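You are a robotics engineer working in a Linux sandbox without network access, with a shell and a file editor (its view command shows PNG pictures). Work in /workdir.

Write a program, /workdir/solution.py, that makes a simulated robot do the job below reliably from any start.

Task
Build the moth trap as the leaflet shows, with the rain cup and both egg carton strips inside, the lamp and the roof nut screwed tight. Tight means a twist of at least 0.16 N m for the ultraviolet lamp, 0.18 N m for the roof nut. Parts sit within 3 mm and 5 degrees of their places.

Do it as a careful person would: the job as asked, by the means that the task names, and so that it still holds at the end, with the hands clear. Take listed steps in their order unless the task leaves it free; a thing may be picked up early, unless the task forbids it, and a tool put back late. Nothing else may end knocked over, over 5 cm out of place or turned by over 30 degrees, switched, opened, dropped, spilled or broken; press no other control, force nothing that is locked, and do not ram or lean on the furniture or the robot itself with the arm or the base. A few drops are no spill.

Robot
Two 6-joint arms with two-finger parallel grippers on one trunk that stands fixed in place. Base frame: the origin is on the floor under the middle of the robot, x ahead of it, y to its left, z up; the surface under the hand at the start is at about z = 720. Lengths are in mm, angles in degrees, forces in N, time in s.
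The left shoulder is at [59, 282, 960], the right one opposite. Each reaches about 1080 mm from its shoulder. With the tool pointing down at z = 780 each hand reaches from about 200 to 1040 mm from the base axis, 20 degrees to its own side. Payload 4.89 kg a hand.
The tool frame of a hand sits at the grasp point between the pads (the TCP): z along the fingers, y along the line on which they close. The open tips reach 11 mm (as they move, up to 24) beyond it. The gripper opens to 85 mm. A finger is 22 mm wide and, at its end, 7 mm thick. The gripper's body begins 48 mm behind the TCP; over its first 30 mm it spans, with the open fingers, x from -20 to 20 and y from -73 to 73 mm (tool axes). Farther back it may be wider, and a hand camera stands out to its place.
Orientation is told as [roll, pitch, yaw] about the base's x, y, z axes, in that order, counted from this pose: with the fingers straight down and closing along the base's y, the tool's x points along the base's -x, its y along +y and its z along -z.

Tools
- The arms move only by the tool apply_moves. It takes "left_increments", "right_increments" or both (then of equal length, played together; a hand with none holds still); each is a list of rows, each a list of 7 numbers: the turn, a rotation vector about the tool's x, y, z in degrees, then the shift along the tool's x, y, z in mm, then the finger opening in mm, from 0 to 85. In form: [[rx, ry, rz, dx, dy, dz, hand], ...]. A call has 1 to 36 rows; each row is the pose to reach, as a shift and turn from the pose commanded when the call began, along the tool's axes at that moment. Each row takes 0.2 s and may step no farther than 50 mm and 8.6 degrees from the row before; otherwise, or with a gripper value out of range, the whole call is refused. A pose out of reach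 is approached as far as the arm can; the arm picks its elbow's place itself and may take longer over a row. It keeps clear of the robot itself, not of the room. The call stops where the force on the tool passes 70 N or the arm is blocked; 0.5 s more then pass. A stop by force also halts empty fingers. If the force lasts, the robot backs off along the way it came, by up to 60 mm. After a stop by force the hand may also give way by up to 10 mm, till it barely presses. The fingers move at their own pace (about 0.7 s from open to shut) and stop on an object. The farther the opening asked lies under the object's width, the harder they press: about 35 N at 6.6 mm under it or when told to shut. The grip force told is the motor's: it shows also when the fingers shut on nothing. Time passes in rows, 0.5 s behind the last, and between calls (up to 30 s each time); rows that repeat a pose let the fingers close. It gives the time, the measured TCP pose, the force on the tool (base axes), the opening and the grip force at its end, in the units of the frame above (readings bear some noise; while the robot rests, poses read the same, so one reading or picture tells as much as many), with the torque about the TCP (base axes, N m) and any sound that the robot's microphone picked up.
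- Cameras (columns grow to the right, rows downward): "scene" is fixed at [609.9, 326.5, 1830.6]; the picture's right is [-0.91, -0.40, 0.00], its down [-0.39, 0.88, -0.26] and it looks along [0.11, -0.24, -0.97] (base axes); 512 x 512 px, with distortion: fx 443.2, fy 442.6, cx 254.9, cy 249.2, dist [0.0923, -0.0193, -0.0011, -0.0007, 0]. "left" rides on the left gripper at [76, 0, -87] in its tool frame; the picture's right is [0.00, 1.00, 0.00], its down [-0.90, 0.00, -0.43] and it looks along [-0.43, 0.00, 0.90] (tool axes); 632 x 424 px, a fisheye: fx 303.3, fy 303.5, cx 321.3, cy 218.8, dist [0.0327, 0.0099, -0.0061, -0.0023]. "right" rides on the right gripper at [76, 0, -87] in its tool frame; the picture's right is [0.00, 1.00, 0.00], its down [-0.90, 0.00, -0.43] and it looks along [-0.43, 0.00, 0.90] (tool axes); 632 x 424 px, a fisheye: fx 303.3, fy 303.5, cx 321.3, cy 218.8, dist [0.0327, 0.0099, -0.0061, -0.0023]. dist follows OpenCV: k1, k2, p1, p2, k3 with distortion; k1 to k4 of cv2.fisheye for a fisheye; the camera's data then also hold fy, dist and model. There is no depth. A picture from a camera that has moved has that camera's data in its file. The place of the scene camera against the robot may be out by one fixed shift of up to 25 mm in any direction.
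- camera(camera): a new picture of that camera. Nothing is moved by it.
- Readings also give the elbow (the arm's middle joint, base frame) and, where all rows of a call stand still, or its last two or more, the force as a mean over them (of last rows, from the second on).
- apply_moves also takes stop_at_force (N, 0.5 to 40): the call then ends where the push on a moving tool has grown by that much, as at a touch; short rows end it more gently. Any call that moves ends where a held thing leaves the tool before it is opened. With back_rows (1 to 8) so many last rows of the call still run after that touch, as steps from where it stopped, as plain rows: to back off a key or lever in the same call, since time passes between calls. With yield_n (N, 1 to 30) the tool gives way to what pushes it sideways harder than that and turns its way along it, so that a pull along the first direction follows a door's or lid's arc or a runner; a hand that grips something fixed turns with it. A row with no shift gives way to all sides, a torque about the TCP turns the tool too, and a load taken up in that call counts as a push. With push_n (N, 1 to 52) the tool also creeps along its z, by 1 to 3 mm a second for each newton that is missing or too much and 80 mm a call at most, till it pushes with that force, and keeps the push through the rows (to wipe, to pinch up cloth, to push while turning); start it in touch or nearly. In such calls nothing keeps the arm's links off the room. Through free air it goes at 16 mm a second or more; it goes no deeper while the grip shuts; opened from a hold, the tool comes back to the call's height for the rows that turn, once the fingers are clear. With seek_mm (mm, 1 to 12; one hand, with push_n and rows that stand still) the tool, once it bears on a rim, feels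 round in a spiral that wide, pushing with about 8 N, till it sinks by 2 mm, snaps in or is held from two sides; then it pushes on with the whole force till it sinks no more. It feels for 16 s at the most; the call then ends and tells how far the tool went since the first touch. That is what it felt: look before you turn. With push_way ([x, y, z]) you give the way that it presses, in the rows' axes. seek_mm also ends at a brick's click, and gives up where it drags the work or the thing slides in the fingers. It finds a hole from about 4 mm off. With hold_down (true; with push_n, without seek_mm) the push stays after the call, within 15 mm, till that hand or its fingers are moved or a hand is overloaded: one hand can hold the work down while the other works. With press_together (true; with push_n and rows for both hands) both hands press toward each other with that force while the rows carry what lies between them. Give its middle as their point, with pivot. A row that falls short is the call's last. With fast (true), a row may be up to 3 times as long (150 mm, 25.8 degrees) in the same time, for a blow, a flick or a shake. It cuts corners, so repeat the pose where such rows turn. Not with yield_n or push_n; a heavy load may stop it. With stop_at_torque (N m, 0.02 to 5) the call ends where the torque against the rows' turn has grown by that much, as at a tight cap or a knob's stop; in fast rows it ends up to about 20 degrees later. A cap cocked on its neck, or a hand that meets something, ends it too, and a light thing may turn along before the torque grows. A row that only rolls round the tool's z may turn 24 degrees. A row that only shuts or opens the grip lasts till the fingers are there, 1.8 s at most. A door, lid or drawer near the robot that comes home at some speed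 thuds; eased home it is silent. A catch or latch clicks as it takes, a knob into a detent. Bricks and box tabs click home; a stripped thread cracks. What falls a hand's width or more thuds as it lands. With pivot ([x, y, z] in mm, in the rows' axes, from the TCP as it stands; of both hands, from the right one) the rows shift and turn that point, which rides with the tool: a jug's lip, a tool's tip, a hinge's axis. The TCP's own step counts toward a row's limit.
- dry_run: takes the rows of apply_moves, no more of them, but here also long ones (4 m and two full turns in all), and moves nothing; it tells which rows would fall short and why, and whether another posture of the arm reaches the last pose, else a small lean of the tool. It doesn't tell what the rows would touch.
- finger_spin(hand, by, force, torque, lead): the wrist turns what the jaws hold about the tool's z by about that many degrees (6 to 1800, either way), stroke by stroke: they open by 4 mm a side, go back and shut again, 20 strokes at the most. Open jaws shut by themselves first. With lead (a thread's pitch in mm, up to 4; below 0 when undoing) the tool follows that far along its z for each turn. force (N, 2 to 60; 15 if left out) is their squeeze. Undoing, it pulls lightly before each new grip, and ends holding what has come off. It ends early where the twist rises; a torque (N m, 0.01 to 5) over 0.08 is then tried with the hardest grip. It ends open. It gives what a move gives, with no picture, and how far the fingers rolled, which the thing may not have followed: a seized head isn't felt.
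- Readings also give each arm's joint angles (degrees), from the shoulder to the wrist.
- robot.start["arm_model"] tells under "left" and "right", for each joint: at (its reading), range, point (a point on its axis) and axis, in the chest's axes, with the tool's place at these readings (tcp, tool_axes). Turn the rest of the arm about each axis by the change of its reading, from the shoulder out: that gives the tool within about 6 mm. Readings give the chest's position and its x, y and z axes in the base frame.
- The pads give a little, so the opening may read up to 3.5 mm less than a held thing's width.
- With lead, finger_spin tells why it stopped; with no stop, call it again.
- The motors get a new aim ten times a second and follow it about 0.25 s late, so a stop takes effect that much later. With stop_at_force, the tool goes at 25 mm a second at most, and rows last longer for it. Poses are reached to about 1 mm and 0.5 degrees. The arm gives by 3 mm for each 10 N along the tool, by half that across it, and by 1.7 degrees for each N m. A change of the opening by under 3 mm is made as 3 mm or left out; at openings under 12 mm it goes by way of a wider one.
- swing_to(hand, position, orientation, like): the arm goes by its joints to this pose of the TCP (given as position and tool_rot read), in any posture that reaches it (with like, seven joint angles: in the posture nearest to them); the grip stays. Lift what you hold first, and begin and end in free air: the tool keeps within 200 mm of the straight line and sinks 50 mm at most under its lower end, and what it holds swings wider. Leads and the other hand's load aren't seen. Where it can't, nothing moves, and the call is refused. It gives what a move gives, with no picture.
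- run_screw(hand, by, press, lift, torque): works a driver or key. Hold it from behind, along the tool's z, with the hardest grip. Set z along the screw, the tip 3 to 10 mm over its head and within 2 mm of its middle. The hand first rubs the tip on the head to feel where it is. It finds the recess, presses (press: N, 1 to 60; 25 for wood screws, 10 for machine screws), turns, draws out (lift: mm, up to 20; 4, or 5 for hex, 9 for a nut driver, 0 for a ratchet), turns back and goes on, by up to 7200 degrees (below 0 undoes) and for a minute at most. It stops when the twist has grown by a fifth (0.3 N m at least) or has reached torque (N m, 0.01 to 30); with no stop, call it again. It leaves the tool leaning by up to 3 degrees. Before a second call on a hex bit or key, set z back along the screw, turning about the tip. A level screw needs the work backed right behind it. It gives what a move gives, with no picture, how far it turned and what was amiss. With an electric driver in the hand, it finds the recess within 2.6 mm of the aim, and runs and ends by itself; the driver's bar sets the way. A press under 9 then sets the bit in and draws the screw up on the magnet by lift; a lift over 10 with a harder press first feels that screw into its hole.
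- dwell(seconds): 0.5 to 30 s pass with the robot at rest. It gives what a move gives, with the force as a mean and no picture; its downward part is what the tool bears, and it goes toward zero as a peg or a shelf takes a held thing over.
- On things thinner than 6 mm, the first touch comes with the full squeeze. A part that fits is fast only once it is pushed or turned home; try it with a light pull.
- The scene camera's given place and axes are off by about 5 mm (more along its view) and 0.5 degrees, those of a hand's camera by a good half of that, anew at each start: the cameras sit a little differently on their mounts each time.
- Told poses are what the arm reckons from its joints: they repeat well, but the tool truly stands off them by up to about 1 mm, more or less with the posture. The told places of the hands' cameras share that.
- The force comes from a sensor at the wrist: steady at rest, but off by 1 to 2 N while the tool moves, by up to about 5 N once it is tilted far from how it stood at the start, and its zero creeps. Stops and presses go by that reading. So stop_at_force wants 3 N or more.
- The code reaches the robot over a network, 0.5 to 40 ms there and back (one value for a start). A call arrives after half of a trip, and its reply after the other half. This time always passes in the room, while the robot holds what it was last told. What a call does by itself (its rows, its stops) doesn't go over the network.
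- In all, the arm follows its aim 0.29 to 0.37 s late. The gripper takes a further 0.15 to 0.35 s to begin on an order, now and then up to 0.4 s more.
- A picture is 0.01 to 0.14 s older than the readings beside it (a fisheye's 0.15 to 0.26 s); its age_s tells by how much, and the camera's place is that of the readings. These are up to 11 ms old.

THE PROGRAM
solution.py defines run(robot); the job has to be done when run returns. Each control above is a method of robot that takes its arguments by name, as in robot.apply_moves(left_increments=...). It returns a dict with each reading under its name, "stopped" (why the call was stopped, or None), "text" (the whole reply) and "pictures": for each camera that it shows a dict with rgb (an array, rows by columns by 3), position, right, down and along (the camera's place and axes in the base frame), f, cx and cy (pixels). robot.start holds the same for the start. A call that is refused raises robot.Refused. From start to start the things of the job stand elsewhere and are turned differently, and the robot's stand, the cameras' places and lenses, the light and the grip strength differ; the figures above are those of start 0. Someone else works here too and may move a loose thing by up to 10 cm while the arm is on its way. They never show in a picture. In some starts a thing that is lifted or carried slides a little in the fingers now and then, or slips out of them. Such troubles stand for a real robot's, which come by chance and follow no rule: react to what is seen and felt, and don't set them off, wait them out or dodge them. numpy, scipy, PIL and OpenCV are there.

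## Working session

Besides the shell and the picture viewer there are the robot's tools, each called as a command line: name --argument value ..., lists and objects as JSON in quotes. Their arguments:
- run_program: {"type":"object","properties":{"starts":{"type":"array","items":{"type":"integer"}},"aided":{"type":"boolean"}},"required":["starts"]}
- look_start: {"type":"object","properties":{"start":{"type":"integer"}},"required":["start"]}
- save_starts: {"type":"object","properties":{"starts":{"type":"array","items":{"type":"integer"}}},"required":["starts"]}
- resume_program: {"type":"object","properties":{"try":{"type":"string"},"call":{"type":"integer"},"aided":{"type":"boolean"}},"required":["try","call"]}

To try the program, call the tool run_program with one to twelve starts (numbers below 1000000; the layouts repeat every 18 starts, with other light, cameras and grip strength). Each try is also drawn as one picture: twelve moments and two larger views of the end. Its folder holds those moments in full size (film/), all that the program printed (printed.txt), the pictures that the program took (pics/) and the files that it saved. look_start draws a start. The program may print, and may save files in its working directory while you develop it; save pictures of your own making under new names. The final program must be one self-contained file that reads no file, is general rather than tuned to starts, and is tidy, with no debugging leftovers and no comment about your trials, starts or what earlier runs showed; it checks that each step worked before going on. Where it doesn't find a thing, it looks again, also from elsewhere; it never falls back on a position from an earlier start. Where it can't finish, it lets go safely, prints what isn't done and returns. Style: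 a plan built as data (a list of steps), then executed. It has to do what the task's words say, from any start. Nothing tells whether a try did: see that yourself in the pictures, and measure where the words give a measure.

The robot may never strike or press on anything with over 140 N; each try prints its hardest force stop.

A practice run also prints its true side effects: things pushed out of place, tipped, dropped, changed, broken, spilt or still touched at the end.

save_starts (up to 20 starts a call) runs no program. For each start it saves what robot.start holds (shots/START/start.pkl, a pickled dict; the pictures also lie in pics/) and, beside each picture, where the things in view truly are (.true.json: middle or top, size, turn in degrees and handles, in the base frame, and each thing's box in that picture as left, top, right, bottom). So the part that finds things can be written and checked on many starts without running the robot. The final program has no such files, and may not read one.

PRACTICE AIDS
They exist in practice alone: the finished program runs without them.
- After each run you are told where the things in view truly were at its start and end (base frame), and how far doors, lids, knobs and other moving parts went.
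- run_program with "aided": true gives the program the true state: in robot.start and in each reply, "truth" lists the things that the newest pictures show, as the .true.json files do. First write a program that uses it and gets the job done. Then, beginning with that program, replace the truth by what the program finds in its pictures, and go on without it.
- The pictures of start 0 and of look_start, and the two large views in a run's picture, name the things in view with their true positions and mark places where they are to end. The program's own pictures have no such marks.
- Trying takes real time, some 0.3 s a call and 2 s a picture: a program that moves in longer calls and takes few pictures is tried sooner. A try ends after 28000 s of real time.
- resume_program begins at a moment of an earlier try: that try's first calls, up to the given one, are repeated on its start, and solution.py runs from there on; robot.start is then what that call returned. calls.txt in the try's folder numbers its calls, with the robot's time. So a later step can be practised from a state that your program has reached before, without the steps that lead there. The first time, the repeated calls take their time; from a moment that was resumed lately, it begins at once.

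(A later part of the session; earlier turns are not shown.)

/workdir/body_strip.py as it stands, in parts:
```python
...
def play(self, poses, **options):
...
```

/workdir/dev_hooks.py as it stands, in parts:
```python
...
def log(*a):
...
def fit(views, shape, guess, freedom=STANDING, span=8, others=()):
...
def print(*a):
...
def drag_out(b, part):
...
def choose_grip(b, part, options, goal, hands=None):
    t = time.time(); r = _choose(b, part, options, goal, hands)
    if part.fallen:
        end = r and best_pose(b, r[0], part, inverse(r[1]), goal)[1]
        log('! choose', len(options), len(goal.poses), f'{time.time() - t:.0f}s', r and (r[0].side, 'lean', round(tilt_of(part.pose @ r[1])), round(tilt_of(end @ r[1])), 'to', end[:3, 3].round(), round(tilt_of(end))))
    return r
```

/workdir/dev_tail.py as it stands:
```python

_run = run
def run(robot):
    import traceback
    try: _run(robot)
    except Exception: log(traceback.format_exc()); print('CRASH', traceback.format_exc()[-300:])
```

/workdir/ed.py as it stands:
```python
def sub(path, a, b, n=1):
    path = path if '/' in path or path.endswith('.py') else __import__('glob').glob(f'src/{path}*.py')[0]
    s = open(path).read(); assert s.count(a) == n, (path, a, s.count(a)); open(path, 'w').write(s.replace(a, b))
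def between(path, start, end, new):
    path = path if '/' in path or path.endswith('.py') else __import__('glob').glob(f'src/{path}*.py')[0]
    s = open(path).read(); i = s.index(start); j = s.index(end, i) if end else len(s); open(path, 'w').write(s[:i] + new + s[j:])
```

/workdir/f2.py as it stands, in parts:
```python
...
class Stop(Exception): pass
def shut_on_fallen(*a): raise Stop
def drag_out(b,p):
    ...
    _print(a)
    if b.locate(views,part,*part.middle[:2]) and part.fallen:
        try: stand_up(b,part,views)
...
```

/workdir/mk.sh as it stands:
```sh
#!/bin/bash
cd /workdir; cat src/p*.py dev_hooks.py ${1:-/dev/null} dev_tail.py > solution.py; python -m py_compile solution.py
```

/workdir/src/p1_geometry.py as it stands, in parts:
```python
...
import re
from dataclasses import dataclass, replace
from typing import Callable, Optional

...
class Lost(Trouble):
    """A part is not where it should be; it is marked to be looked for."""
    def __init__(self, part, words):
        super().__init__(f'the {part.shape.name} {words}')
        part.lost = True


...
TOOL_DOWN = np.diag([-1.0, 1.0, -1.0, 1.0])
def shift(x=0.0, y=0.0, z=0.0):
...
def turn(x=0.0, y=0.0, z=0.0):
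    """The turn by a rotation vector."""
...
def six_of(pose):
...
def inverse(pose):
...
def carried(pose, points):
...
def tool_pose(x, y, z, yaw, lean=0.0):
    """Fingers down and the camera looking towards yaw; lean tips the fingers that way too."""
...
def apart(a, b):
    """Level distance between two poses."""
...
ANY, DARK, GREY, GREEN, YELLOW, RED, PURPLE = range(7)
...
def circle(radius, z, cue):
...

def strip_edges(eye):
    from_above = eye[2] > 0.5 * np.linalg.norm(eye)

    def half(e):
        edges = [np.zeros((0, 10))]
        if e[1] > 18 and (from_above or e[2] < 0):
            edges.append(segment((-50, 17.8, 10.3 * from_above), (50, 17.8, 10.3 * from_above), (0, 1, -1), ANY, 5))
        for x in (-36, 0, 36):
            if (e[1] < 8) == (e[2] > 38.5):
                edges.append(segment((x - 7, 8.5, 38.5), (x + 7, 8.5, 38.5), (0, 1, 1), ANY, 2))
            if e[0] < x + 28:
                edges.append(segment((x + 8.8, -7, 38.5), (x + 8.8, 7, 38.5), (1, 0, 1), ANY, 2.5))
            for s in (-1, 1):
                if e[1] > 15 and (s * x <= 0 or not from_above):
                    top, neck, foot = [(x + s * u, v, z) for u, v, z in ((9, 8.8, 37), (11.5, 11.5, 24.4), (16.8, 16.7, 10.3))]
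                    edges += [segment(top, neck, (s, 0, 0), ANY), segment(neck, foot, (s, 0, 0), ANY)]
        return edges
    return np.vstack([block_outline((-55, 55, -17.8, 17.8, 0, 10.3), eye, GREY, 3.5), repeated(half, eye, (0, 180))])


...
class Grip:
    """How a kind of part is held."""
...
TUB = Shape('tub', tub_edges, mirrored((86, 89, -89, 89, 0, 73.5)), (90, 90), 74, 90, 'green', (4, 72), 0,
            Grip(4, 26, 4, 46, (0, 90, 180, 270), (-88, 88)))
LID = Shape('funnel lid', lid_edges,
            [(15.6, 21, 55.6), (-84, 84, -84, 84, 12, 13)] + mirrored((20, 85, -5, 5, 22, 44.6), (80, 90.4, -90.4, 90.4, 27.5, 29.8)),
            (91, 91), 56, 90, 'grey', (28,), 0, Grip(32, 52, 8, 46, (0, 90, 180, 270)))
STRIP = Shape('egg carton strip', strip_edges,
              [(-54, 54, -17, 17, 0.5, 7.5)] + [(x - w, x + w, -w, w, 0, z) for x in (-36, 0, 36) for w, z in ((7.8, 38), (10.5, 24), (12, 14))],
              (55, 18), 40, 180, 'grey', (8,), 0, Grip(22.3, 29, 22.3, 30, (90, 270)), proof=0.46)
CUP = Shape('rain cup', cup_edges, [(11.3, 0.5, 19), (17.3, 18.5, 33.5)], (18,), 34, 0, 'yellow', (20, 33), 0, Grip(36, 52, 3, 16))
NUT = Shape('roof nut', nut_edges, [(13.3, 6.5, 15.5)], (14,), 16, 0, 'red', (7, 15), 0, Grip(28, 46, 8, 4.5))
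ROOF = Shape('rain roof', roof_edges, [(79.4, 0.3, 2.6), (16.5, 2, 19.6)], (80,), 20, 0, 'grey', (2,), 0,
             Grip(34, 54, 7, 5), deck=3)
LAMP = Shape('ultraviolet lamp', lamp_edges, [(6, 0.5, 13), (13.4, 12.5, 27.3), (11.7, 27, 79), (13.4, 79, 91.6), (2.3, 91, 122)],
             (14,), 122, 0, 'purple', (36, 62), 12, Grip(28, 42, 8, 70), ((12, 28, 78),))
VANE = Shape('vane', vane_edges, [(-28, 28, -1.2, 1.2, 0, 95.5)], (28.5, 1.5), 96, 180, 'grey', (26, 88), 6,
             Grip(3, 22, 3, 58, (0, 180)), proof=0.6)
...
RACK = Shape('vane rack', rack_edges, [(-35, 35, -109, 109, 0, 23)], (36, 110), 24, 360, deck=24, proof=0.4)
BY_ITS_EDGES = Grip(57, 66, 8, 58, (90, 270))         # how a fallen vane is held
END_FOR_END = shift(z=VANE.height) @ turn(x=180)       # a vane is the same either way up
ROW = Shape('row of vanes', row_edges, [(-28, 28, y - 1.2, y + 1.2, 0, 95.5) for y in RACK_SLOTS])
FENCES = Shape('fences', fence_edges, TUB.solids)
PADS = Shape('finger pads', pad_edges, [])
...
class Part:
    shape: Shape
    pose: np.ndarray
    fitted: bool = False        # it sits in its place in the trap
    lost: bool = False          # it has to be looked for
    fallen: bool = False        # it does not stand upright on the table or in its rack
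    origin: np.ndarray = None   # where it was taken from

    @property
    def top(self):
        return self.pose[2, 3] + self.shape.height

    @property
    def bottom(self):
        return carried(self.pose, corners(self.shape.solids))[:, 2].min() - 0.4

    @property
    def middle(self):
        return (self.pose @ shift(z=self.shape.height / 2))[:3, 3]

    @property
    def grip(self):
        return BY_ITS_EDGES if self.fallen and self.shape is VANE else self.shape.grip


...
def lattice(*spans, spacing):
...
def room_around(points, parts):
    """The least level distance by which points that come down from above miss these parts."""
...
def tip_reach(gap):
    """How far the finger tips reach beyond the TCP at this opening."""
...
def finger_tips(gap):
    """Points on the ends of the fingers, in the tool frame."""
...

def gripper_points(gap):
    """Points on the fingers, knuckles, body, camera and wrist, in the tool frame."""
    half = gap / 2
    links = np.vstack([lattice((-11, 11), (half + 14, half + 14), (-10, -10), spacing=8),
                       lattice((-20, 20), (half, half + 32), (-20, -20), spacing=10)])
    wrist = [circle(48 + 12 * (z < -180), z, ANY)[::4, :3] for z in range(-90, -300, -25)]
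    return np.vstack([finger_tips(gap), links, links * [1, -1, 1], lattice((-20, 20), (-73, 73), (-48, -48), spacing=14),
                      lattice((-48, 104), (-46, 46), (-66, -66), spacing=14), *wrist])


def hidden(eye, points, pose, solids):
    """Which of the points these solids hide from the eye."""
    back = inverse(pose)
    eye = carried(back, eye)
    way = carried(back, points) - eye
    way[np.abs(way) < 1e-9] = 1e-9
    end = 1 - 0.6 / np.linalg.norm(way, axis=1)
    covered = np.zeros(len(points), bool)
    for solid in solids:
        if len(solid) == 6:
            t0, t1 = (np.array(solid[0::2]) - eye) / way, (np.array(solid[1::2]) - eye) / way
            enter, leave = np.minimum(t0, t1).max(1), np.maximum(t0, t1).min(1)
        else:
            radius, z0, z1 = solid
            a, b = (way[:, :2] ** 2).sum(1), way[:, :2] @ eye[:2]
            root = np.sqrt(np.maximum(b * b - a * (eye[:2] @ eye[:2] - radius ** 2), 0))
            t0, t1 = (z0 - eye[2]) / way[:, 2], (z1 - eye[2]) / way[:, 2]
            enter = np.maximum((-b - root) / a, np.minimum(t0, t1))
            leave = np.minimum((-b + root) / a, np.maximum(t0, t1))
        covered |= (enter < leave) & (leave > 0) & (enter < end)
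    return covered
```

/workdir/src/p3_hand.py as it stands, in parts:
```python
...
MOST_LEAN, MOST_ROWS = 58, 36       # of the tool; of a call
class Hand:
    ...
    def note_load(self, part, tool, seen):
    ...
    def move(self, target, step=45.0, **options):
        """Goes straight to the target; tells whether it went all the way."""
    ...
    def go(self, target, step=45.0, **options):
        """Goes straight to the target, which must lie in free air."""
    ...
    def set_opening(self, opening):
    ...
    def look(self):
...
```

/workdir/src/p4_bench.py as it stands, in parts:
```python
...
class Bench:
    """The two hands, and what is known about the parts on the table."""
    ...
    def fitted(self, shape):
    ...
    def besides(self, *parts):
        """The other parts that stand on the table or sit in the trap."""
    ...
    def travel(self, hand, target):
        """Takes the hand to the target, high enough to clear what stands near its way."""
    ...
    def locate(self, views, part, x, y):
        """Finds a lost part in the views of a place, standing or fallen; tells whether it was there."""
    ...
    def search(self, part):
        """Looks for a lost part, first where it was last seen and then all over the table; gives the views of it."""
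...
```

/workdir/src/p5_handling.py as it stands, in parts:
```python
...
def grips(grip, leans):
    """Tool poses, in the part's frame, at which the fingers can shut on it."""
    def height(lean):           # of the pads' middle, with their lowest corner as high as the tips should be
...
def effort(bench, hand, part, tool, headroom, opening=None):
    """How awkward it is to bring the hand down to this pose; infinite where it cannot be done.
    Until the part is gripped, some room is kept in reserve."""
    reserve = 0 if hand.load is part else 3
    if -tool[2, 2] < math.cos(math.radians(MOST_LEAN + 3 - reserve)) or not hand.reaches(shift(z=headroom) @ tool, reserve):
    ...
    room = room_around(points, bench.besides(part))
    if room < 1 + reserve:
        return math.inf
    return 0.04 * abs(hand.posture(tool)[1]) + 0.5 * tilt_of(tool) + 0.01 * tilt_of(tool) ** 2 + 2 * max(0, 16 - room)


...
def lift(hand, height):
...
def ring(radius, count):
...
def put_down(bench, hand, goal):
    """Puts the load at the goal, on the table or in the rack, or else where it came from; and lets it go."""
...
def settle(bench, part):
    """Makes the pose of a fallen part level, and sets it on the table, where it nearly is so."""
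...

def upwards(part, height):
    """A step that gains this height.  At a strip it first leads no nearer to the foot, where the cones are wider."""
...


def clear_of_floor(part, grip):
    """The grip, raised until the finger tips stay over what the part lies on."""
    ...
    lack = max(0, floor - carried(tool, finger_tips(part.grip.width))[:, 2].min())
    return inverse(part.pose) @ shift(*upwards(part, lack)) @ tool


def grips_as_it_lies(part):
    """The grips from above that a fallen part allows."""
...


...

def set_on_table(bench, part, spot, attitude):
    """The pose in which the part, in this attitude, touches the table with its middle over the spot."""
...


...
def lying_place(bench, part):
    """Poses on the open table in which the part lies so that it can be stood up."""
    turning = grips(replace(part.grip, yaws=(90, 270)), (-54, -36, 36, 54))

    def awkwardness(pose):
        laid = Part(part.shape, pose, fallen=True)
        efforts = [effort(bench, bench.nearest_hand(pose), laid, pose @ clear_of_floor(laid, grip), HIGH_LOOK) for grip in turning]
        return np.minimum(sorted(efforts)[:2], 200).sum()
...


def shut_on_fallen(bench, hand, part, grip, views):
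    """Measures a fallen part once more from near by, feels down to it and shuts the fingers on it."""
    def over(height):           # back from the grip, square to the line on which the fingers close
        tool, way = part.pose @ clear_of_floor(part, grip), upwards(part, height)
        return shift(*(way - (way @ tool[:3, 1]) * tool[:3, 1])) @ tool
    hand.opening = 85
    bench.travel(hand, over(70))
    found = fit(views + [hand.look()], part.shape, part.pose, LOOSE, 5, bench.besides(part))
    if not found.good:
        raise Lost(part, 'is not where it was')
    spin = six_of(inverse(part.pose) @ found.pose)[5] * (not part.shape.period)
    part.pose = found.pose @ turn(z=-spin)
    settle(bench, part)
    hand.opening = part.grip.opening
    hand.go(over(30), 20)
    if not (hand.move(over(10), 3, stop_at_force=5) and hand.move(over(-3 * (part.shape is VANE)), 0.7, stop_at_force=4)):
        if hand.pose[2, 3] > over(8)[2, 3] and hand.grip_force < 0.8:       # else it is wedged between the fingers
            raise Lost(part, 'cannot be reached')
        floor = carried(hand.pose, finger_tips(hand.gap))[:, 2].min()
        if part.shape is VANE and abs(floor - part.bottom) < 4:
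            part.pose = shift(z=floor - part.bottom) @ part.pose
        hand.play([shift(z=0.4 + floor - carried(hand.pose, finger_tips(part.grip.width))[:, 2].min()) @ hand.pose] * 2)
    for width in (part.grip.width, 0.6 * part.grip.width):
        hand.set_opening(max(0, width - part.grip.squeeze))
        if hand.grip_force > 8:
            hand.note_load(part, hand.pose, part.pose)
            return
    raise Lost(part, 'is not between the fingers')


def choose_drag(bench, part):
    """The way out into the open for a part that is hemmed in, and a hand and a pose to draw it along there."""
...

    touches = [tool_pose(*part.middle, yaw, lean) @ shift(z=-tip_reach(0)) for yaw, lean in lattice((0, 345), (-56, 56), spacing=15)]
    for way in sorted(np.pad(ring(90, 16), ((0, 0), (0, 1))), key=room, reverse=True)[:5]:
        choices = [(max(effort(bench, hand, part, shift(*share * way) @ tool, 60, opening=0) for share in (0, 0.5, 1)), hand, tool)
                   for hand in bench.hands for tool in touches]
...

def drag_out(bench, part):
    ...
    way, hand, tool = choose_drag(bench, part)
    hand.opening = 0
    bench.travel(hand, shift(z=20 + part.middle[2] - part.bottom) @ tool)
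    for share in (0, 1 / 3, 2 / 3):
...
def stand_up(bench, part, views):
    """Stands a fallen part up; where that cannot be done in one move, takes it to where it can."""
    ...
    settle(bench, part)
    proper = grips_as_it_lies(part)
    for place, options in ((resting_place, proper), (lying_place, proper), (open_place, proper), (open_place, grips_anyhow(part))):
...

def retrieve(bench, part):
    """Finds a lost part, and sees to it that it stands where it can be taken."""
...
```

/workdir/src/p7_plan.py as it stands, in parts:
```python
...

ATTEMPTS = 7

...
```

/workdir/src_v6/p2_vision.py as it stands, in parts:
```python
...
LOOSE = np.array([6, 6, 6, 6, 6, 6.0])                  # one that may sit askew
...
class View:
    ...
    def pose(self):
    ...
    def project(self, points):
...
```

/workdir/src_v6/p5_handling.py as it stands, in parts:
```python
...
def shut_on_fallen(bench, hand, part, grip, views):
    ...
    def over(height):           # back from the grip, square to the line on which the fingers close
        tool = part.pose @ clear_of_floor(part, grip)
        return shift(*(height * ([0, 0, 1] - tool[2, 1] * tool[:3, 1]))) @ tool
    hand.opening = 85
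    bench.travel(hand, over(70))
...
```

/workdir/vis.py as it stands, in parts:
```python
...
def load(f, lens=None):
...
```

```bash
cd /workdir && python - <<'E'
from ed import *
sub('p1', 'from dataclasses import dataclass, replace', 'from dataclasses import dataclass, field, replace')
sub('p1', '''BY_ITS_EDGES = Grip(57, 66, 8, 58, (90, 270))         # how a fallen vane is held
''', '''BY_ITS_EDGES = Grip(57, 66, 8, 58, (90, 270))          # how a fallen vane is held
BY_ANY_CONE = replace(STRIP.grip, offsets=CONES)       # how a fallen strip is held,
CROSSWISE = Grip(37, 56, 5, 0)                         # and how where its cones cannot be reached
''')
sub('p1', '''def strip_edges(eye):''', '''CONES = (-36, 0, 36)        # where they stand along a strip


def strip_edges(eye):''')
sub('p1', "        for x in (-36, 0, 36):\n", "        for x in CONES:\n")
sub('p1', "for x in (-36, 0, 36) for w, z", "for x in CONES for w, z")
sub('p1', '''    origin: np.ndarray = None   # where it was taken from
''', '''    origin: np.ndarray = None   # where it last stood
    hold: Optional[Grip] = None                     # how it is held while fallen, if not in the usual way
    failed: list = field(default_factory=list)      # tool poses at which it was not got hold of
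''')
sub('p1', "return BY_ITS_EDGES if self.fallen and self.shape is VANE else self.shape.grip", "return self.hold if self.fallen and self.hold else self.shape.grip")
between('p5', 'def grips_as_it_lies(part):', 'def set_on_table', '''def backed_off(part, grip, height):
    """The tool on its way to a fallen part: so far back from the grip, square to the line on which the fingers close."""
    tool, way = part.pose @ clear_of_floor(part, grip), upwards(part, height)
    return shift(*(way - (way @ tool[:3, 1]) * tool[:3, 1])) @ tool


def worth_trying(bench, part, grip):
    """Whether the hand can come down to this grip, and has not failed there before."""
    tool = part.pose @ grip
    if -tool[2, 2] < math.cos(math.radians(MOST_LEAN)) or abs(tool[2, 1]) > 0.53:
        return False
    if any(np.linalg.norm((tool - old)[:3, 2:] * [60, 1]) < 15 and abs(tool[:3, 1] @ old[:3, 1]) > 0.94 for old in part.failed):
        return False
    way = [carried(backed_off(part, grip, height), gripper_points(part.grip.opening)) for height in (10, 20, 30)]
    return room_around(np.vstack(way), bench.besides(part)) > 1


def grips_as_it_lies(part):
    """The grips by which a fallen part can be stood up."""
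    if part.shape is STRIP and part.pose[2, 2] < -0.65:     # its foot covers the cones
        return []
    if part.shape in (LID, ROOF):       # by the round hub
        options = grips(replace(part.grip, yaws=Grip.yaws), range(-32, 33, 8))
    else:
        options = grips(part.grip, range(-180, 180, 4 if part.shape.period else 8))
    aslant = [grip for grip in options if abs(grip[2, 2]) < 0.8]
    options += [shift(z=along) @ grip for grip in aslant for along in {VANE: (12, -22), LAMP: (-15, -30, -40, -50, -62)}.get(part.shape, ())]
    return options + [END_FOR_END @ grip for grip in options if part.shape is VANE]


def grips_anyhow(part):
    """Grips round the middle of a small part, or across a strip, whichever way it lies."""
    reach = tip_reach(part.grip.width)
    if part.shape is STRIP:
        turns = [turn(x=roll) @ tool_pose(0, 0, 0, yaw, lean)
                 for roll, lean in lattice((0, 345), (-90, 90), spacing=15) for yaw in (0, 180)]
        return [shift(x, 0, 19) @ way @ shift(z=6 + 9 * max(0, -way[2, 2]) - reach) for x in CONES for way in turns]
    return [inverse(part.pose) @ tool_pose(*part.middle, yaw, lean) @ turn(x=side) @ shift(z=8 - reach)
            for yaw, lean, side in lattice((0, 345), (-15, 30), (-30, 30), spacing=15) if part.shape in (CUP, NUT)]


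''')
between('p5', 'def shut_on_fallen(', 'def choose_drag', '''def shut_on_fallen(bench, hand, part, grip, views):
    """Measures a fallen part once more from near by, feels down to it and shuts the fingers on it."""
    hand.opening = 85
    bench.travel(hand, backed_off(part, grip, 70))
    found = fit(views + [hand.look()], part.shape, part.pose, LOOSE, 5, bench.besides(part))
    if not found.good:
        raise Lost(part, 'is not where it was')
    spin = six_of(inverse(part.pose) @ found.pose)[5] * (not part.shape.period)
    part.pose = found.pose @ turn(z=-spin)
    settle(bench, part)
    part.failed.append(part.pose @ grip)
    hand.set_opening(part.grip.opening)
    stages = ((30, 5, 6), (10, 3, 5), (-3 * (part.shape is VANE), 0.7, 4))
    if not all(hand.move(backed_off(part, grip, height), step, stop_at_force=force) for height, step, force in stages):
        if hand.pose[2, 3] > backed_off(part, grip, 8)[2, 3] and hand.grip_force < 0.8:     # else it is wedged between the fingers
            raise Lost(part, 'cannot be reached')
        floor = carried(hand.pose, finger_tips(hand.gap))[:, 2].min()
        if part.shape is VANE and abs(floor - part.bottom) < 4:
            part.pose = shift(z=floor - part.bottom) @ part.pose
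        hand.play([shift(z=0.4 + floor - carried(hand.pose, finger_tips(part.grip.width))[:, 2].min()) @ hand.pose] * 2)
    for width in (part.grip.width, 0.6 * part.grip.width):
        hand.set_opening(max(0, width - part.grip.squeeze))
        if hand.grip_force > 8:
            part.failed.pop()
            hand.note_load(part, hand.pose, part.pose)
            return
    raise Lost(part, 'is not between the fingers')


''')
sub('p5', '''    for way in sorted(np.pad(ring(90, 16), ((0, 0), (0, 1))), key=room, reverse=True)[:5]:
''', '''    ways = sorted(np.pad(ring(90, 16), ((0, 0), (0, 1))), key=room, reverse=True)[:5]
    if part.shape is STRIP and abs(part.pose[2, 2]) < 0.6:      # drawn towards its foot, it rolls upright
        ways.insert(0, part.pose[:3, 2] * [-42, -42, 0])
    turns = len(part.failed) % len(ways)
    for way in ways[turns:] + ways[:turns]:
''')
sub('p5', '''    hand.opening = 0
    bench.travel(hand, shift(z=20 +''', '''    part.failed.append(tool)
    hand.opening = 0
    bench.travel(hand, shift(z=20 +''')
between('p5', '''    proper = grips_as_it_lies(part)''', 'def retrieve', '''    for hold, kind, places in (
            ({VANE: BY_ITS_EDGES, STRIP: BY_ANY_CONE}.get(part.shape), grips_as_it_lies, (resting_place, lying_place, open_place)),
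            ({STRIP: CROSSWISE}.get(part.shape), grips_anyhow, (open_place,))):
        part.hold = hold
        options = [grip for grip in kind(part) if worth_trying(bench, part, grip)]
        raised = [clear_of_floor(part, grip) for grip in options]
        for place in places:
            goal = place(bench, part)
            goal.poses += [pose @ END_FOR_END for pose in goal.poses if part.shape is VANE]
            choice = choose_grip(bench, part, raised, goal)
            if choice:
                hand, grip = choice
                shut_on_fallen(bench, hand, part, next(plain for plain, high in zip(options, raised) if high is grip), views)
                lift(hand, 30)
                put_down(bench, hand, goal)
                return
    drag_out(bench, part)


''')
sub('p5', '''    turning = grips(replace(part.grip, yaws=(90, 270)), (-54, -36, 36, 54))
''', '''    turning = grips(replace(part.grip, yaws=(90, 270), offsets=(0,)), (-54, -36, 36, 54))
''')
sub('p5', "        laid = Part(part.shape, pose, fallen=True)\n", "        laid = replace(part, pose=pose)\n")
sub('p5', '''        part.lost = True
        stand_up(bench, part, views)''', '''        for tub in bench.fitted(TUB):
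            if part.shape in (CUP, STRIP) and apart(tub.pose, part.pose) < 150:     # it may have been nudged
                bench.locate(views, tub, *tub.pose[:2, 3])
        part.lost = True
        stand_up(bench, part, views)''')
E
sed -i "s/log('! choose', len(options), len(goal.poses)/log('! choose', part.grip.opening, len(options), len(goal.poses)/" dev_hooks.py
sed -i "s/    if b.locate(views,part,\*part.middle\[:2\]) and part.fallen:/    if b.locate(views,part,*part.middle[:2]) and part.fallen:\n        if part.shape in (CUP,STRIP): _locate(b,views,b.fitted(TUB)[0],*b.fitted(TUB)[0].pose[:2,3])/" f2.py
./mk.sh; time python f2.py 034_start56:85 034_start59:155 034_start63:167 034_start63:256 034_start63:342 034_start51:156 034_start52:110 032_start59:153 032_start63:158 032_start63:196 | grep -v '  fit' | sed -E 's/ +/ /g' | cut -c1-130
```

```text
034_start56:85
! locate egg carton strip True fallen [842.9 -22.8 747.2] tilt 64 16s
! choose 29 39 120 0s None
! choose 29 39 40 0s None
! choose 29 39 36 0s None
! choose 56 11 36 0s None
 -> the egg carton strip cannot be gripped where it lies
034_start59:155
! locate egg carton strip True fallen [737.9 62. 746.7] tilt 106 14s
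! choose 29 26 96 0s None
! choose 29 26 40 0s ('left', 'lean', 14, 2, 'to', array([ 650., -279., 737.]), 90)
 -> 
034_start63:167
! locate egg carton strip True fallen [848.5 4.6 745.9] tilt 106 14s
! choose 29 0 120 0s None
! choose 29 0 40 0s None
! choose 29 0 36 0s None
! choose 56 0 36 0s None
 drag [-34. 83. 0.] right 28 -105
 -> 
034_start63:256
! locate egg carton strip True fallen [843.6 20.1 746.6] tilt 106 15s
! choose 29 0 120 0s None
! choose 29 0 40 0s None
! choose 29 0 36 0s None
! choose 56 6 36 0s None
 drag [-64. 64. 0.] right 28 -90
 -> 
034_start63:342
! locate egg carton strip True fallen [828.9 17.8 743.8] tilt 107 15s
! choose 29 0 96 0s None
! choose 29 0 40 0s None
! choose 29 0 36 0s None
! choose 56 5 36 0s None
 drag [-64. 64. 0.] right 28 -75
 -> 
034_start51:156
! locate egg carton strip True fallen [795.4 60.2 742. ] tilt 116 16s
! choose 29 0 60 0s None
! choose 29 0 40 0s None
! choose 29 0 36 0s None
! choose 56 16 36 0s None
 -> the egg carton strip cannot be gripped where it lies
034_start52:110
! locate egg carton strip True fallen [ 753.4 -101.2 778.9] tilt 56 14s
! choose 29 0 120 0s None
! choose 29 0 40 0s None
! choose 29 0 36 0s None
! choose 56 227 36 1s ('right', 'lean', 6, 6, 'to', array([ 731., -286., 765.]), 56)
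 -> 
032_start59:153
! locate egg carton strip True fallen [735.1 66.1 742.1] tilt 115 16s
! choose 29 0 96 0s None
! choose 29 0 40 0s None
! choose 29 0 36 0s None
! choose 56 19 36 0s None
 drag [34. 83. 0.] right 14 15
 -> 
032_start63:158
! locate egg carton strip True fallen [835.4 33.1 742.1] tilt 119 15s
! choose 29 0 120 0s None
! choose 29 0 40 0s None
! choose 29 0 36 0s None
! choose 56 12 36 0s None
 -> the egg carton strip cannot be gripped where it lies
032_start63:196
! locate egg carton strip True fallen [ 640.2 -164.6 732.1] tilt 101 15s
! choose 29 174 120 2s ('left', 'lean', 49, 52, 'to', array([ 670., -187., 719.]), 0)
 -> 
real	4m29.879s
user	4m24.786s
sys	0m1.533s
```

```bash
cd /workdir && cat > body_cam.py <<'E'

def run(robot):
    b = Bench(robot); l, r = b.hands
    for k, yaw in enumerate((0, 90)):
        l.opening = 56 if k else 29
        l.go(tool_pose(650, 120, 900, yaw))
        r.go(tool_pose(650, -130, 960, 90, 55) if not k else r.pose)
        r.go(shift(650, -110, 905) @ turn(z=90) @ turn(y=-100) @ TOOL_DOWN) if False else None
        r.look(); log('! left', l.pose.tolist())
E
./mk.sh body_cam.py; sed -i 's/r.go(tool_pose(650, -130, 960, 90, 55) if not k else r.pose)/r.go(tool_pose(650, -90, 900, 90, 85))/' body_cam.py; ./mk.sh body_cam.py
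```

```text
(no output)
```

run_program --starts '[59]' --aided true

```text
start 59: the program ran to its end; ended at 12 s after 6 calls; force stops 0; side effects: none; picture: runs/035_start59/film.png
truly, at the start (base frame, mm): moth trap tub middle [876.0, 148.0, 757.0], turned -127.0 degrees; egg carton strip middle [972.0, -155.0, 740.0], turned 49.0 degrees; egg carton strip middle [711.0, -335.0, 740.0], turned 51.0 degrees; rain cup middle [614.0, -25.0, 737.0], turned 68.0 degrees; funnel lid middle [851.0, 514.0, 748.0], turned -56.0 degrees; vane middle [650.0, 558.0, 774.0], turned -94.0 degrees; vane middle [647.0, 516.0, 774.0], turned -94.0 degrees; vane middle [643.0, 475.0, 774.0], turned -94.0 degrees; vane middle [640.0, 433.0, 774.0], turned -94.0 degrees; rain roof middle [810.0, -80.0, 730.0], turned -90.0 degrees; ultraviolet lamp middle [636.0, 381.0, 793.0], turned -94.0 degrees; roof nut middle [946.0, -58.0, 728.0], turned 112.0 degrees; vane rack middle [643.0, 469.0, 732.0], turned -94.0 degrees
truly, at the end (base frame, mm): moth trap tub middle [876.0, 148.0, 757.0], turned -127.0 degrees; egg carton strip middle [972.0, -155.0, 740.0], turned 49.0 degrees; egg carton strip middle [711.0, -335.0, 740.0], turned 51.0 degrees; rain cup middle [614.0, -25.0, 737.0], turned 68.0 degrees; funnel lid middle [851.0, 514.0, 748.0], turned -56.0 degrees; vane middle [650.0, 558.0, 774.0], turned -94.0 degrees; vane middle [647.0, 516.0, 774.0], turned -94.0 degrees; vane middle [643.0, 475.0, 774.0], turned -94.0 degrees; vane middle [640.0, 433.0, 774.0], turned -94.0 degrees; rain roof middle [810.0, -80.0, 730.0], turned -90.0 degrees; ultraviolet lamp middle [636.0, 381.0, 793.0], turned -94.0 degrees; roof nut middle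 [946.0, -58.0, 728.0], turned 112.0 degrees; vane rack middle [643.0, 469.0, 732.0], turned -94.0 degrees
```

```bash
cd /workdir && cat > f5.py <<'E'
from vis import *
import re
Ls=[np.array(eval(l[7:])) for l in open('runs/035_start59/log.txt') if l.startswith('! left')]
ims=[]
for f,L,gap in zip(sorted(glob.glob('runs/035_start59/*r.pkl')),Ls,(29,56)):
    v=load(f); S=2.2; im=cv2.resize((255*(v.rgb[:,:,::-1]/255)**0.6).astype(np.uint8),None,fx=S,fy=S,interpolation=cv2.INTER_CUBIC)
    P=gripper_points(gap); P=P[P[:,2]>-150]
    for u in v.project(carried(L,P)): cv2.circle(im,(int(u[0]*S),int(u[1]*S)),2,(0,0,255),-1)
    ims.append(im[0:760,380:1050])
cv2.imwrite('v/m.png',np.hstack(ims))
E
python f5.py
```

```text
(no output)
```

View /workdir/v/m.png

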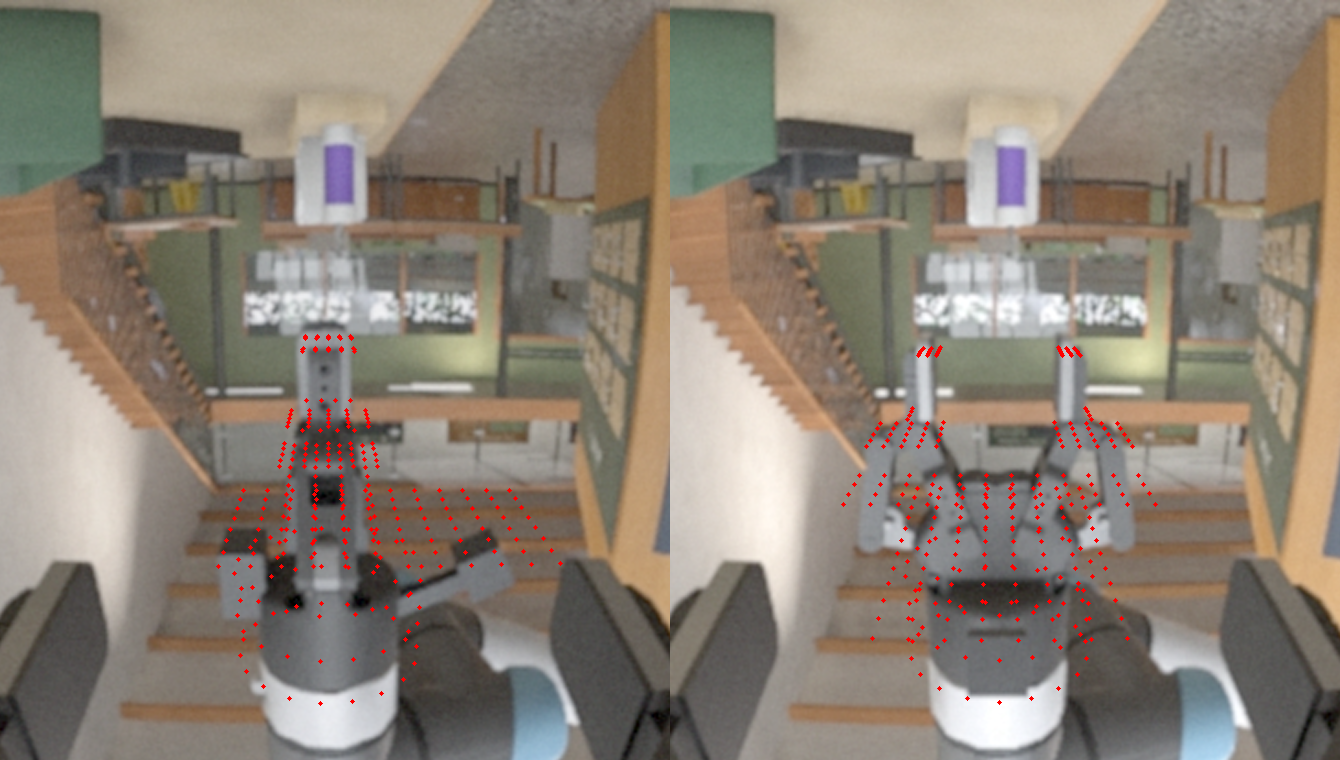

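```bash
cd /workdir && python - <<'E'
from ed import *
between('p1', 'def gripper_points(gap):', 'def hidden(', '''def gripper_points(gap):
    """Points on the fingers, knuckles, body, camera and wrist, in the tool frame."""
    half, tip = gap / 2, tip_reach(gap)
    slices = ((11, half, half + 9, tip - 20), (12, half, half + 12, tip - 32), (20, half - 6, half + 31, tip - 41),
              (20, 0, min(73, half + 38), -48), (20, 40, 73, -72))
    links = np.vstack([lattice((-x, x), (inner, outer), (z, z), spacing=11) for x, inner, outer, z in slices])
    wrist = [circle(48 + 12 * (z < -180), z, ANY)[::4, :3] for z in range(-90, -300, -25)]
    return np.vstack([finger_tips(gap), links, links * [1, -1, 1], lattice((-62, 42), (-42, 42), (-74, -74), spacing=14),
                      lattice((56, 102), (-24, 24), (-72, -72), spacing=12), *wrist])


''')
between('p5', 'def upwards(part, height):', 'def clear_of_floor', '''def upwards(part, tool, height):
    """A step of the tool that gains this height.  At a strip it first keeps off the foot, where the cones are wider."""
    axis = part.pose[:3, 2] * (part.shape is STRIP)
    level, slant = axis * [1, 1, 0], max(0, -axis[2] - max(0, tool[:3, 2] @ axis))
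    return [0, 0, height] + min(height, 30) * slant * level / max(level @ level, 0.1)


''')
sub('p5', "upwards(part, lack)", "upwards(part, tool, lack)")
sub('p5', '''    tool, way = part.pose @ clear_of_floor(part, grip), upwards(part, height)
''', '''    tool = part.pose @ clear_of_floor(part, grip)
    way = upwards(part, tool, height) * (1 if part.grip is not CROSSWISE else 1)
'''.replace(" * (1 if part.grip is not CROSSWISE else 1)", ""))
sub('p5', "    axis = part.pose[:3, 2] * (part.shape is STRIP)\n", "    axis = part.pose[:3, 2] * (part.grip is BY_ANY_CONE)\n")
between('p5', 'def worth_trying(', 'def grips_as_it_lies', '''def worth_trying(bench, part, grip, margin):
    """Whether the hand can come down to this grip with this margin, and has not failed there before."""
    tool = part.pose @ grip
    if -tool[2, 2] < math.cos(math.radians(MOST_LEAN)) or abs(tool[2, 1]) > 0.53:
        return False
    if any(np.linalg.norm((tool - old)[:3, 2:] * [60, 1]) < 15 and abs(tool[:3, 1] @ old[:3, 1]) > 0.94 for old in part.failed):
        return False
    way = [carried(backed_off(part, grip, height), gripper_points(part.grip.opening)) for height in (0, 10, 20, 30)]
    return room_around(np.vstack(way), bench.besides(part)) > margin


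''')
sub('p5', "    if room < 1 + reserve:\n", "    if room < 1 + reserve * (not part.fallen):\n")
sub('p5', '''    for hold, kind, places in (
            ({VANE: BY_ITS_EDGES, STRIP: BY_ANY_CONE}.get(part.shape), grips_as_it_lies, (resting_place, lying_place, open_place)),
            ({STRIP: CROSSWISE}.get(part.shape), grips_anyhow, (open_place,))):
        part.hold = hold
        options = [grip for grip in kind(part) if worth_trying(bench, part, grip)]
''', '''    ways = (({VANE: BY_ITS_EDGES, STRIP: BY_ANY_CONE}, grips_as_it_lies, (resting_place, lying_place, open_place)),
            ({STRIP: CROSSWISE}, grips_anyhow, (open_place,)))
    for margin, (holds, kind, places) in product((4, 1), ways):
        part.hold = holds.get(part.shape)
        options = [grip for grip in kind(part) if worth_trying(bench, part, grip, margin)]
''')
sub('p5', "        for place in places:\n            goal = place(bench, part)", "        for place in places if options else ():\n            goal = place(bench, part)")
sub('p1', "from typing import", "from functools import lru_cache\nfrom itertools import product\nfrom typing import")
sub('p1', "def gripper_points(gap):", "@lru_cache(maxsize=None)\ndef gripper_points(gap):")
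sub('p5', '''    touches = [tool_pose(*part.middle, yaw, lean) @ shift(z=-tip_reach(0)) for yaw, lean in lattice((0, 345), (-56, 56), spacing=15)]
''', '''    spots = [part.middle + x * part.pose[:3, 0] for x in (CONES if part.shape is STRIP else [0])]
    touches = [tool_pose(*spot, yaw, lean) @ shift(z=-tip_reach(0))
               for spot in spots for yaw, lean in lattice((0, 345), (-56, 56), spacing=14)]
''')
E
./mk.sh; for a in 034_start56:85 034_start59:155 034_start63:167 034_start63:256 034_start63:342 034_start51:156 034_start52:110 032_start59:153 032_start63:158; do (OMP_NUM_THREADS=1 python f2.py $a | grep -v '  fit' | sed -E 's/ +/ /g; s/! locate egg carton strip True fallen//; s/! choose//' | tr '\n' '|' | cut -c1-330; echo) > v/$a.txt & done; wait; cat v/03*:*.txt; rm v/03*:*.txt; nproc
```

```text
032_start59:153| [735.1 66.1 742.1] tilt 115 83s| 29 16 96 0s None| 29 16 40 1s ('left', 'lean', 3, 22, 'to', array([660., -97., 738.]), 90)| -> |

032_start63:158| [835.4 33.1 742.1] tilt 119 87s| 29 4 120 0s None| 29 4 40 0s ('right', 'lean', 1, 30, 'to', array([ 665., -249., 737.]), 90)| -> |

034_start51:156| [795.4 60.2 742. ] tilt 116 83s| 29 10 60 0s None| 29 10 40 1s ('left', 'lean', 2, 26, 'to', array([855., 620., 737.]), 90)| -> |

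034_start52:110| [ 753.4 -101.2 778.9] tilt 56 76s| 56 141 36 4s ('right', 'lean', 6, 6, 'to', array([ 731., -286., 765.]), 56)| -> |

034_start56:85| [842.9 -22.8 747.2] tilt 64 83s| 29 2 120 1s ('right', 'lean', 28, 36, 'to', array([ 655., -276., 719.]), 0)| -> |

034_start59:155| [737.9 62. 746.7] tilt 106 84s| 29 10 96 0s None| 29 10 40 2s ('left', 'lean', 2, 14, 'to', array([ 665., -204., 737.]), 90)| -> |

034_start63:167| [848.5 4.6 745.9] tilt 106 83s| drag [-40. -4. -0.] left 14 -56| -> |

034_start63:256| [843.6 20.1 746.6] tilt 106 84s| drag [-39. -12. -0.] left 14 -56| -> |

034_start63:342| [828.9 17.8 743.8] tilt 107 83s| 56 6 36 1s ('left', 'lean', 28, 28, 'to', array([692., 602., 743.]), 73)| -> |

2
```

```bash
cd /workdir && sed -i 's/\[-42, -42, 0\]/[-52, -52, 0]/' src/p5*.py && sed -i 's/^ATTEMPTS = 7/ATTEMPTS = 9/' src/p7*.py && ./mk.sh body_strip.py && cat > st.sh <<'E'
#!/bin/bash
# st.sh run : strip fates
for d in /workdir/runs/$1_start*; do echo "== ${d##*/}"; python3 - $d/log.txt <<'P'
import sys,re
out=[];n=0;want=False
for l in open(sys.argv[1]):
    l=l.strip()
    if l.startswith('#'): n=l.split()[0]
    if l.startswith('! DROP'): out.append('\n DROP'+n)
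    elif l.startswith('! drag'): out.append('drag')
    elif l.startswith('! locate') and 'tub' not in l: out.append(n+':'+re.search(r'tilt (\d+)',l).group(1)+('' if 'True' in l else 'X')); want=True
    elif l.startswith('! truth') and want:
        want=False; t=eval(l[8:]) ; out[-1]+='/'+','.join(f'{a[3]}@{int(a[1][2])}' for a in t if a[3]>3 or a[1][2]>745)
    elif l.startswith('! choose') and 'None' not in l: out.append('grip'+l.split()[2]+'>'+l.split()[-1][:-1])
    elif l.startswith('! ') and ': the' in l and 'slipped' not in l: out.append('<'+l.split(': the ')[1].replace('egg carton ','')[:40]+'>')
    elif l.startswith('! FAILED'): out.append('FAILED')
print(' '.join(out)[:900])
P
done
E
chmod +x st.sh
```

```text
(no output)
```

run_program --starts '[56,59,63,51,52]' --aided true

```text
start 56: the program ran to its end; ended at 527 s after 249 calls; force stops 0; side effects: none; picture: runs/036_start56/film.png
truly, at the start (base frame, mm): moth trap tub middle [838.0, 19.0, 757.0], turned 126.0 degrees; egg carton strip middle [639.0, -27.0, 740.0], turned 11.0 degrees; egg carton strip middle [643.0, -173.0, 740.0], turned 168.0 degrees; rain cup middle [631.0, -355.0, 737.0], turned -146.0 degrees; funnel lid middle [864.0, 323.0, 748.0], turned 31.0 degrees; vane middle [654.0, 368.0, 774.0], turned -80.0 degrees; vane middle [661.0, 327.0, 774.0], turned -80.0 degrees; vane middle [668.0, 285.0, 774.0], turned -80.0 degrees; vane middle [676.0, 244.0, 774.0], turned -80.0 degrees; rain roof middle [816.0, -221.0, 730.0], turned 179.0 degrees; ultraviolet lamp middle [684.0, 193.0, 793.0], turned -80.0 degrees; roof nut middle [929.0, -291.0, 728.0], turned 171.0 degrees; vane rack middle [669.0, 279.0, 732.0], turned -80.0 degrees
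truly, at the end (base frame, mm): moth trap tub middle [809.0, -27.0, 757.0], turned 95.0 degrees; egg carton strip middle [858.0, -22.0, 744.0], turned -85.0 degrees; egg carton strip middle [759.0, -31.0, 744.0], turned 95.0 degrees; rain cup middle [808.0, -27.0, 741.0], turned -122.0 degrees; funnel lid middle [864.0, 323.0, 748.0], turned 31.0 degrees; vane middle [654.0, 368.0, 774.0], turned -80.0 degrees; vane middle [661.0, 327.0, 774.0], turned -80.0 degrees; vane middle [668.0, 285.0, 774.0], turned -80.0 degrees; vane middle [676.0, 244.0, 774.0], turned -80.0 degrees; rain roof middle [816.0, -221.0, 730.0], turned 179.0 degrees; ultraviolet lamp middle [684.0, 193.0, 793.0], turned -80.0 degrees; roof nut middle [929.0, -291.0, 728.0], turned 171.0 degrees; vane rack middle [669.0, 279.0, 732.0], turned -80.0 degrees
lay egg carton strip 1 in its fence: the egg carton strip slipped out of the fingers
lay egg carton strip 1 in its fence: the egg carton strip slipped out of the fingers
lay egg carton strip 1 in its fence: the egg carton strip slipped out of the fingers

start 59: the program ran to its end; ended at 1027 s after 407 calls; force stops 0; side effects: none; picture: runs/036_start59/film.png
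truly, at the start (base frame, mm): moth trap tub middle [876.0, 148.0, 757.0], turned -127.0 degrees; egg carton strip middle [972.0, -155.0, 740.0], turned 49.0 degrees; egg carton strip middle [711.0, -335.0, 740.0], turned 51.0 degrees; rain cup middle [614.0, -25.0, 737.0], turned 68.0 degrees; funnel lid middle [851.0, 514.0, 748.0], turned -56.0 degrees; vane middle [650.0, 558.0, 774.0], turned -94.0 degrees; vane middle [647.0, 516.0, 774.0], turned -94.0 degrees; vane middle [643.0, 475.0, 774.0], turned -94.0 degrees; vane middle [640.0, 433.0, 774.0], turned -94.0 degrees; rain roof middle [810.0, -80.0, 730.0], turned -90.0 degrees; ultraviolet lamp middle [636.0, 381.0, 793.0], turned -94.0 degrees; roof nut middle [946.0, -58.0, 728.0], turned 112.0 degrees; vane rack middle [643.0, 469.0, 732.0], turned -94.0 degrees
truly, at the end (base frame, mm): moth trap tub middle [715.0, 109.0, 757.0], turned -158.0 degrees; egg carton strip middle [740.0, 65.0, 748.0], turned -159.0 degrees; egg carton strip middle [697.0, 155.0, 744.0], turned -158.0 degrees; rain cup middle [715.0, 110.0, 741.0], turned 59.0 degrees; funnel lid middle [851.0, 514.0, 748.0], turned -56.0 degrees; vane middle [650.0, 558.0, 774.0], turned -94.0 degrees; vane middle [647.0, 516.0, 774.0], turned -94.0 degrees; vane middle [643.0, 475.0, 774.0], turned -94.0 degrees; vane middle [640.0, 433.0, 774.0], turned -94.0 degrees; rain roof middle [810.0, -80.0, 730.0], turned -91.0 degrees; ultraviolet lamp middle [636.0, 381.0, 793.0], turned -94.0 degrees; roof nut middle [946.0, -58.0, 728.0], turned 112.0 degrees; vane rack middle [643.0, 469.0, 732.0], turned -94.0 degrees
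lay egg carton strip 1 in its fence: the egg carton strip slipped out of the fingers
lay egg carton strip 1 in its fence: the egg carton strip slipped out of the fingers
lay egg carton strip 1 in its fence: the egg carton strip slipped out of the fingers
lay egg carton strip 1 in its fence: the left arm fell short of its aim
lay egg carton strip 1 in its fence: the left arm fell short of its aim
lay egg carton strip 1 in its fence: the left arm fell short of its aim
lay egg carton strip 1 in its fence: the left arm fell short of its aim
lay egg carton strip 1 in its fence: the left arm fell short of its aim

start 63: the program ran to its end; ended at 635 s after 305 calls; force stops 0; side effects: none; picture: runs/036_start63/film.png
truly, at the start (base frame, mm): moth trap tub middle [831.0, 65.0, 757.0], turned 136.0 degrees; egg carton strip middle [639.0, -136.0, 740.0], turned -153.0 degrees; egg carton strip middle [656.0, -331.0, 740.0], turned 99.0 degrees; rain cup middle [803.0, -356.0, 737.0], turned 40.0 degrees; funnel lid middle [887.0, 375.0, 748.0], turned 158.0 degrees; vane middle [675.0, 467.0, 774.0], turned -82.0 degrees; vane middle [681.0, 426.0, 774.0], turned -82.0 degrees; vane middle [686.0, 384.0, 774.0], turned -82.0 degrees; vane middle [692.0, 343.0, 774.0], turned -82.0 degrees; rain roof middle [851.0, -210.0, 730.0], turned -158.0 degrees; ultraviolet lamp middle [699.0, 291.0, 793.0], turned -82.0 degrees; roof nut middle [613.0, 40.0, 728.0], turned -71.0 degrees; vane rack middle [687.0, 378.0, 732.0], turned -82.0 degrees
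truly, at the end (base frame, mm): moth trap tub middle [791.0, 6.0, 757.0], turned 121.0 degrees; egg carton strip middle [749.0, -19.0, 744.0], turned 121.0 degrees; egg carton strip middle [834.0, 32.0, 744.0], turned 121.0 degrees; rain cup middle [791.0, 6.0, 741.0], turned 70.0 degrees; funnel lid middle [887.0, 375.0, 748.0], turned 158.0 degrees; vane middle [675.0, 467.0, 774.0], turned -82.0 degrees; vane middle [681.0, 426.0, 774.0], turned -82.0 degrees; vane middle [686.0, 384.0, 774.0], turned -82.0 degrees; vane middle [692.0, 343.0, 774.0], turned -82.0 degrees; rain roof middle [851.0, -210.0, 730.0], turned -158.0 degrees; ultraviolet lamp middle [698.0, 291.0, 793.0], turned -83.0 degrees; roof nut middle [613.0, 40.0, 728.0], turned -71.0 degrees; vane rack middle [687.0, 378.0, 732.0], turned -82.0 degrees
lay egg carton strip 1 in its fence: the egg carton strip slipped out of the fingers
lay egg carton strip 1 in its fence: the egg carton strip slipped out of the fingers
lay egg carton strip 1 in its fence: the egg carton strip slipped out of the fingers
lay egg carton strip 2 in its fence: the egg carton strip slipped out of the fingers

start 51: the program ran to its end; ended at 648 s after 264 calls; force stops 0; side effects: none; picture: runs/036_start51/film.png
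truly, at the start (base frame, mm): moth trap tub middle [835.0, 176.0, 757.0], turned 96.0 degrees; egg carton strip middle [782.0, -79.0, 740.0], turned 62.0 degrees; egg carton strip middle [790.0, -253.0, 740.0], turned 93.0 degrees; rain cup middle [697.0, -140.0, 737.0], turned 91.0 degrees; funnel lid middle [838.0, 399.0, 748.0], turned -178.0 degrees; vane middle [674.0, 553.0, 774.0], turned -87.0 degrees; vane middle [676.0, 511.0, 774.0], turned -87.0 degrees; vane middle [679.0, 469.0, 774.0], turned -87.0 degrees; vane middle [681.0, 427.0, 774.0], turned -87.0 degrees; rain roof middle [932.0, -83.0, 730.0], turned 174.0 degrees; ultraviolet lamp middle [684.0, 375.0, 793.0], turned -87.0 degrees; roof nut middle [983.0, -296.0, 728.0], turned 13.0 degrees; vane rack middle [679.0, 463.0, 732.0], turned -87.0 degrees
truly, at the end (base frame, mm): moth trap tub middle [748.0, 65.0, 757.0], turned 81.0 degrees; egg carton strip middle [685.0, -261.0, 740.0], turned 62.0 degrees; egg carton strip middle [702.0, -114.0, 734.0], turned 21.0 degrees; rain cup middle [747.0, 66.0, 741.0], turned 112.0 degrees; funnel lid middle [838.0, 399.0, 748.0], turned -178.0 degrees; vane middle [674.0, 553.0, 774.0], turned -87.0 degrees; vane middle [676.0, 511.0, 774.0], turned -87.0 degrees; vane middle [679.0, 469.0, 774.0], turned -87.0 degrees; vane middle [681.0, 427.0, 774.0], turned -87.0 degrees; rain roof middle [932.0, -83.0, 730.0], turned 174.0 degrees; ultraviolet lamp middle [684.0, 375.0, 793.0], turned -87.0 degrees; roof nut middle [983.0, -296.0, 728.0], turned 13.0 degrees; vane rack middle [679.0, 463.0, 732.0], turned -87.0 degrees
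lay egg carton strip 1 in its fence: the egg carton strip slipped out of the fingers
lay egg carton strip 1 in its fence: the egg carton strip slipped out of the fingers
lay egg carton strip 1 in its fence: the egg carton strip cannot be reached
lay egg carton strip 1 in its fence: the egg carton strip cannot be reached
lay egg carton strip 1 in its fence: the egg carton strip cannot be reached
lay egg carton strip 1 in its fence: the egg carton strip cannot be reached
lay egg carton strip 1 in its fence: the egg carton strip cannot be reached
lay egg carton strip 1 in its fence: the egg carton strip cannot be reached
lay egg carton strip 1 in its fence: the egg carton strip cannot be reached
FAILED lay egg carton strip 1 in its fence

start 52: the program ran to its end; ended at 290 s after 163 calls; force stops 0; side effects: none; picture: runs/036_start52/film.png
truly, at the start (base frame, mm): moth trap tub middle [909.0, 115.0, 757.0], turned -31.0 degrees; egg carton strip middle [655.0, 46.0, 740.0], turned -161.0 degrees; egg carton strip middle [686.0, -259.0, 740.0], turned 88.0 degrees; rain cup middle [706.0, -360.0, 737.0], turned -4.0 degrees; funnel lid middle [899.0, 423.0, 748.0], turned -14.0 degrees; vane middle [663.0, 356.0, 774.0], turned -89.0 degrees; vane middle [664.0, 314.0, 774.0], turned -89.0 degrees; vane middle [665.0, 272.0, 774.0], turned -89.0 degrees; vane middle [666.0, 230.0, 774.0], turned -89.0 degrees; rain roof middle [862.0, -125.0, 730.0], turned -87.0 degrees; ultraviolet lamp middle [667.0, 178.0, 793.0], turned -89.0 degrees; roof nut middle [868.0, -283.0, 728.0], turned -158.0 degrees; vane rack middle [665.0, 266.0, 732.0], turned -89.0 degrees
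truly, at the end (base frame, mm): moth trap tub middle [761.0, 50.0, 757.0], turned -61.0 degrees; egg carton strip middle [805.0, 75.0, 744.0], turned -61.0 degrees; egg carton strip middle [718.0, 27.0, 744.0], turned 119.0 degrees; rain cup middle [761.0, 50.0, 741.0], turned 29.0 degrees; funnel lid middle [899.0, 423.0, 748.0], turned -14.0 degrees; vane middle [663.0, 356.0, 774.0], turned -89.0 degrees; vane middle [664.0, 314.0, 774.0], turned -89.0 degrees; vane middle [665.0, 272.0, 774.0], turned -89.0 degrees; vane middle [666.0, 230.0, 774.0], turned -89.0 degrees; rain roof middle [862.0, -125.0, 730.0], turned -87.0 degrees; ultraviolet lamp middle [667.0, 178.0, 793.0], turned -89.0 degrees; roof nut middle [868.0, -283.0, 728.0], turned -158.0 degrees; vane rack middle [665.0, 266.0, 732.0], turned -89.0 degrees
lay egg carton strip 2 in its fence: the left arm was stopped: stopped in row 12 (left hand): the force on the tool changed by as much as was asked; the commanded pose now lies on the row's line, as far along as the tool got
```

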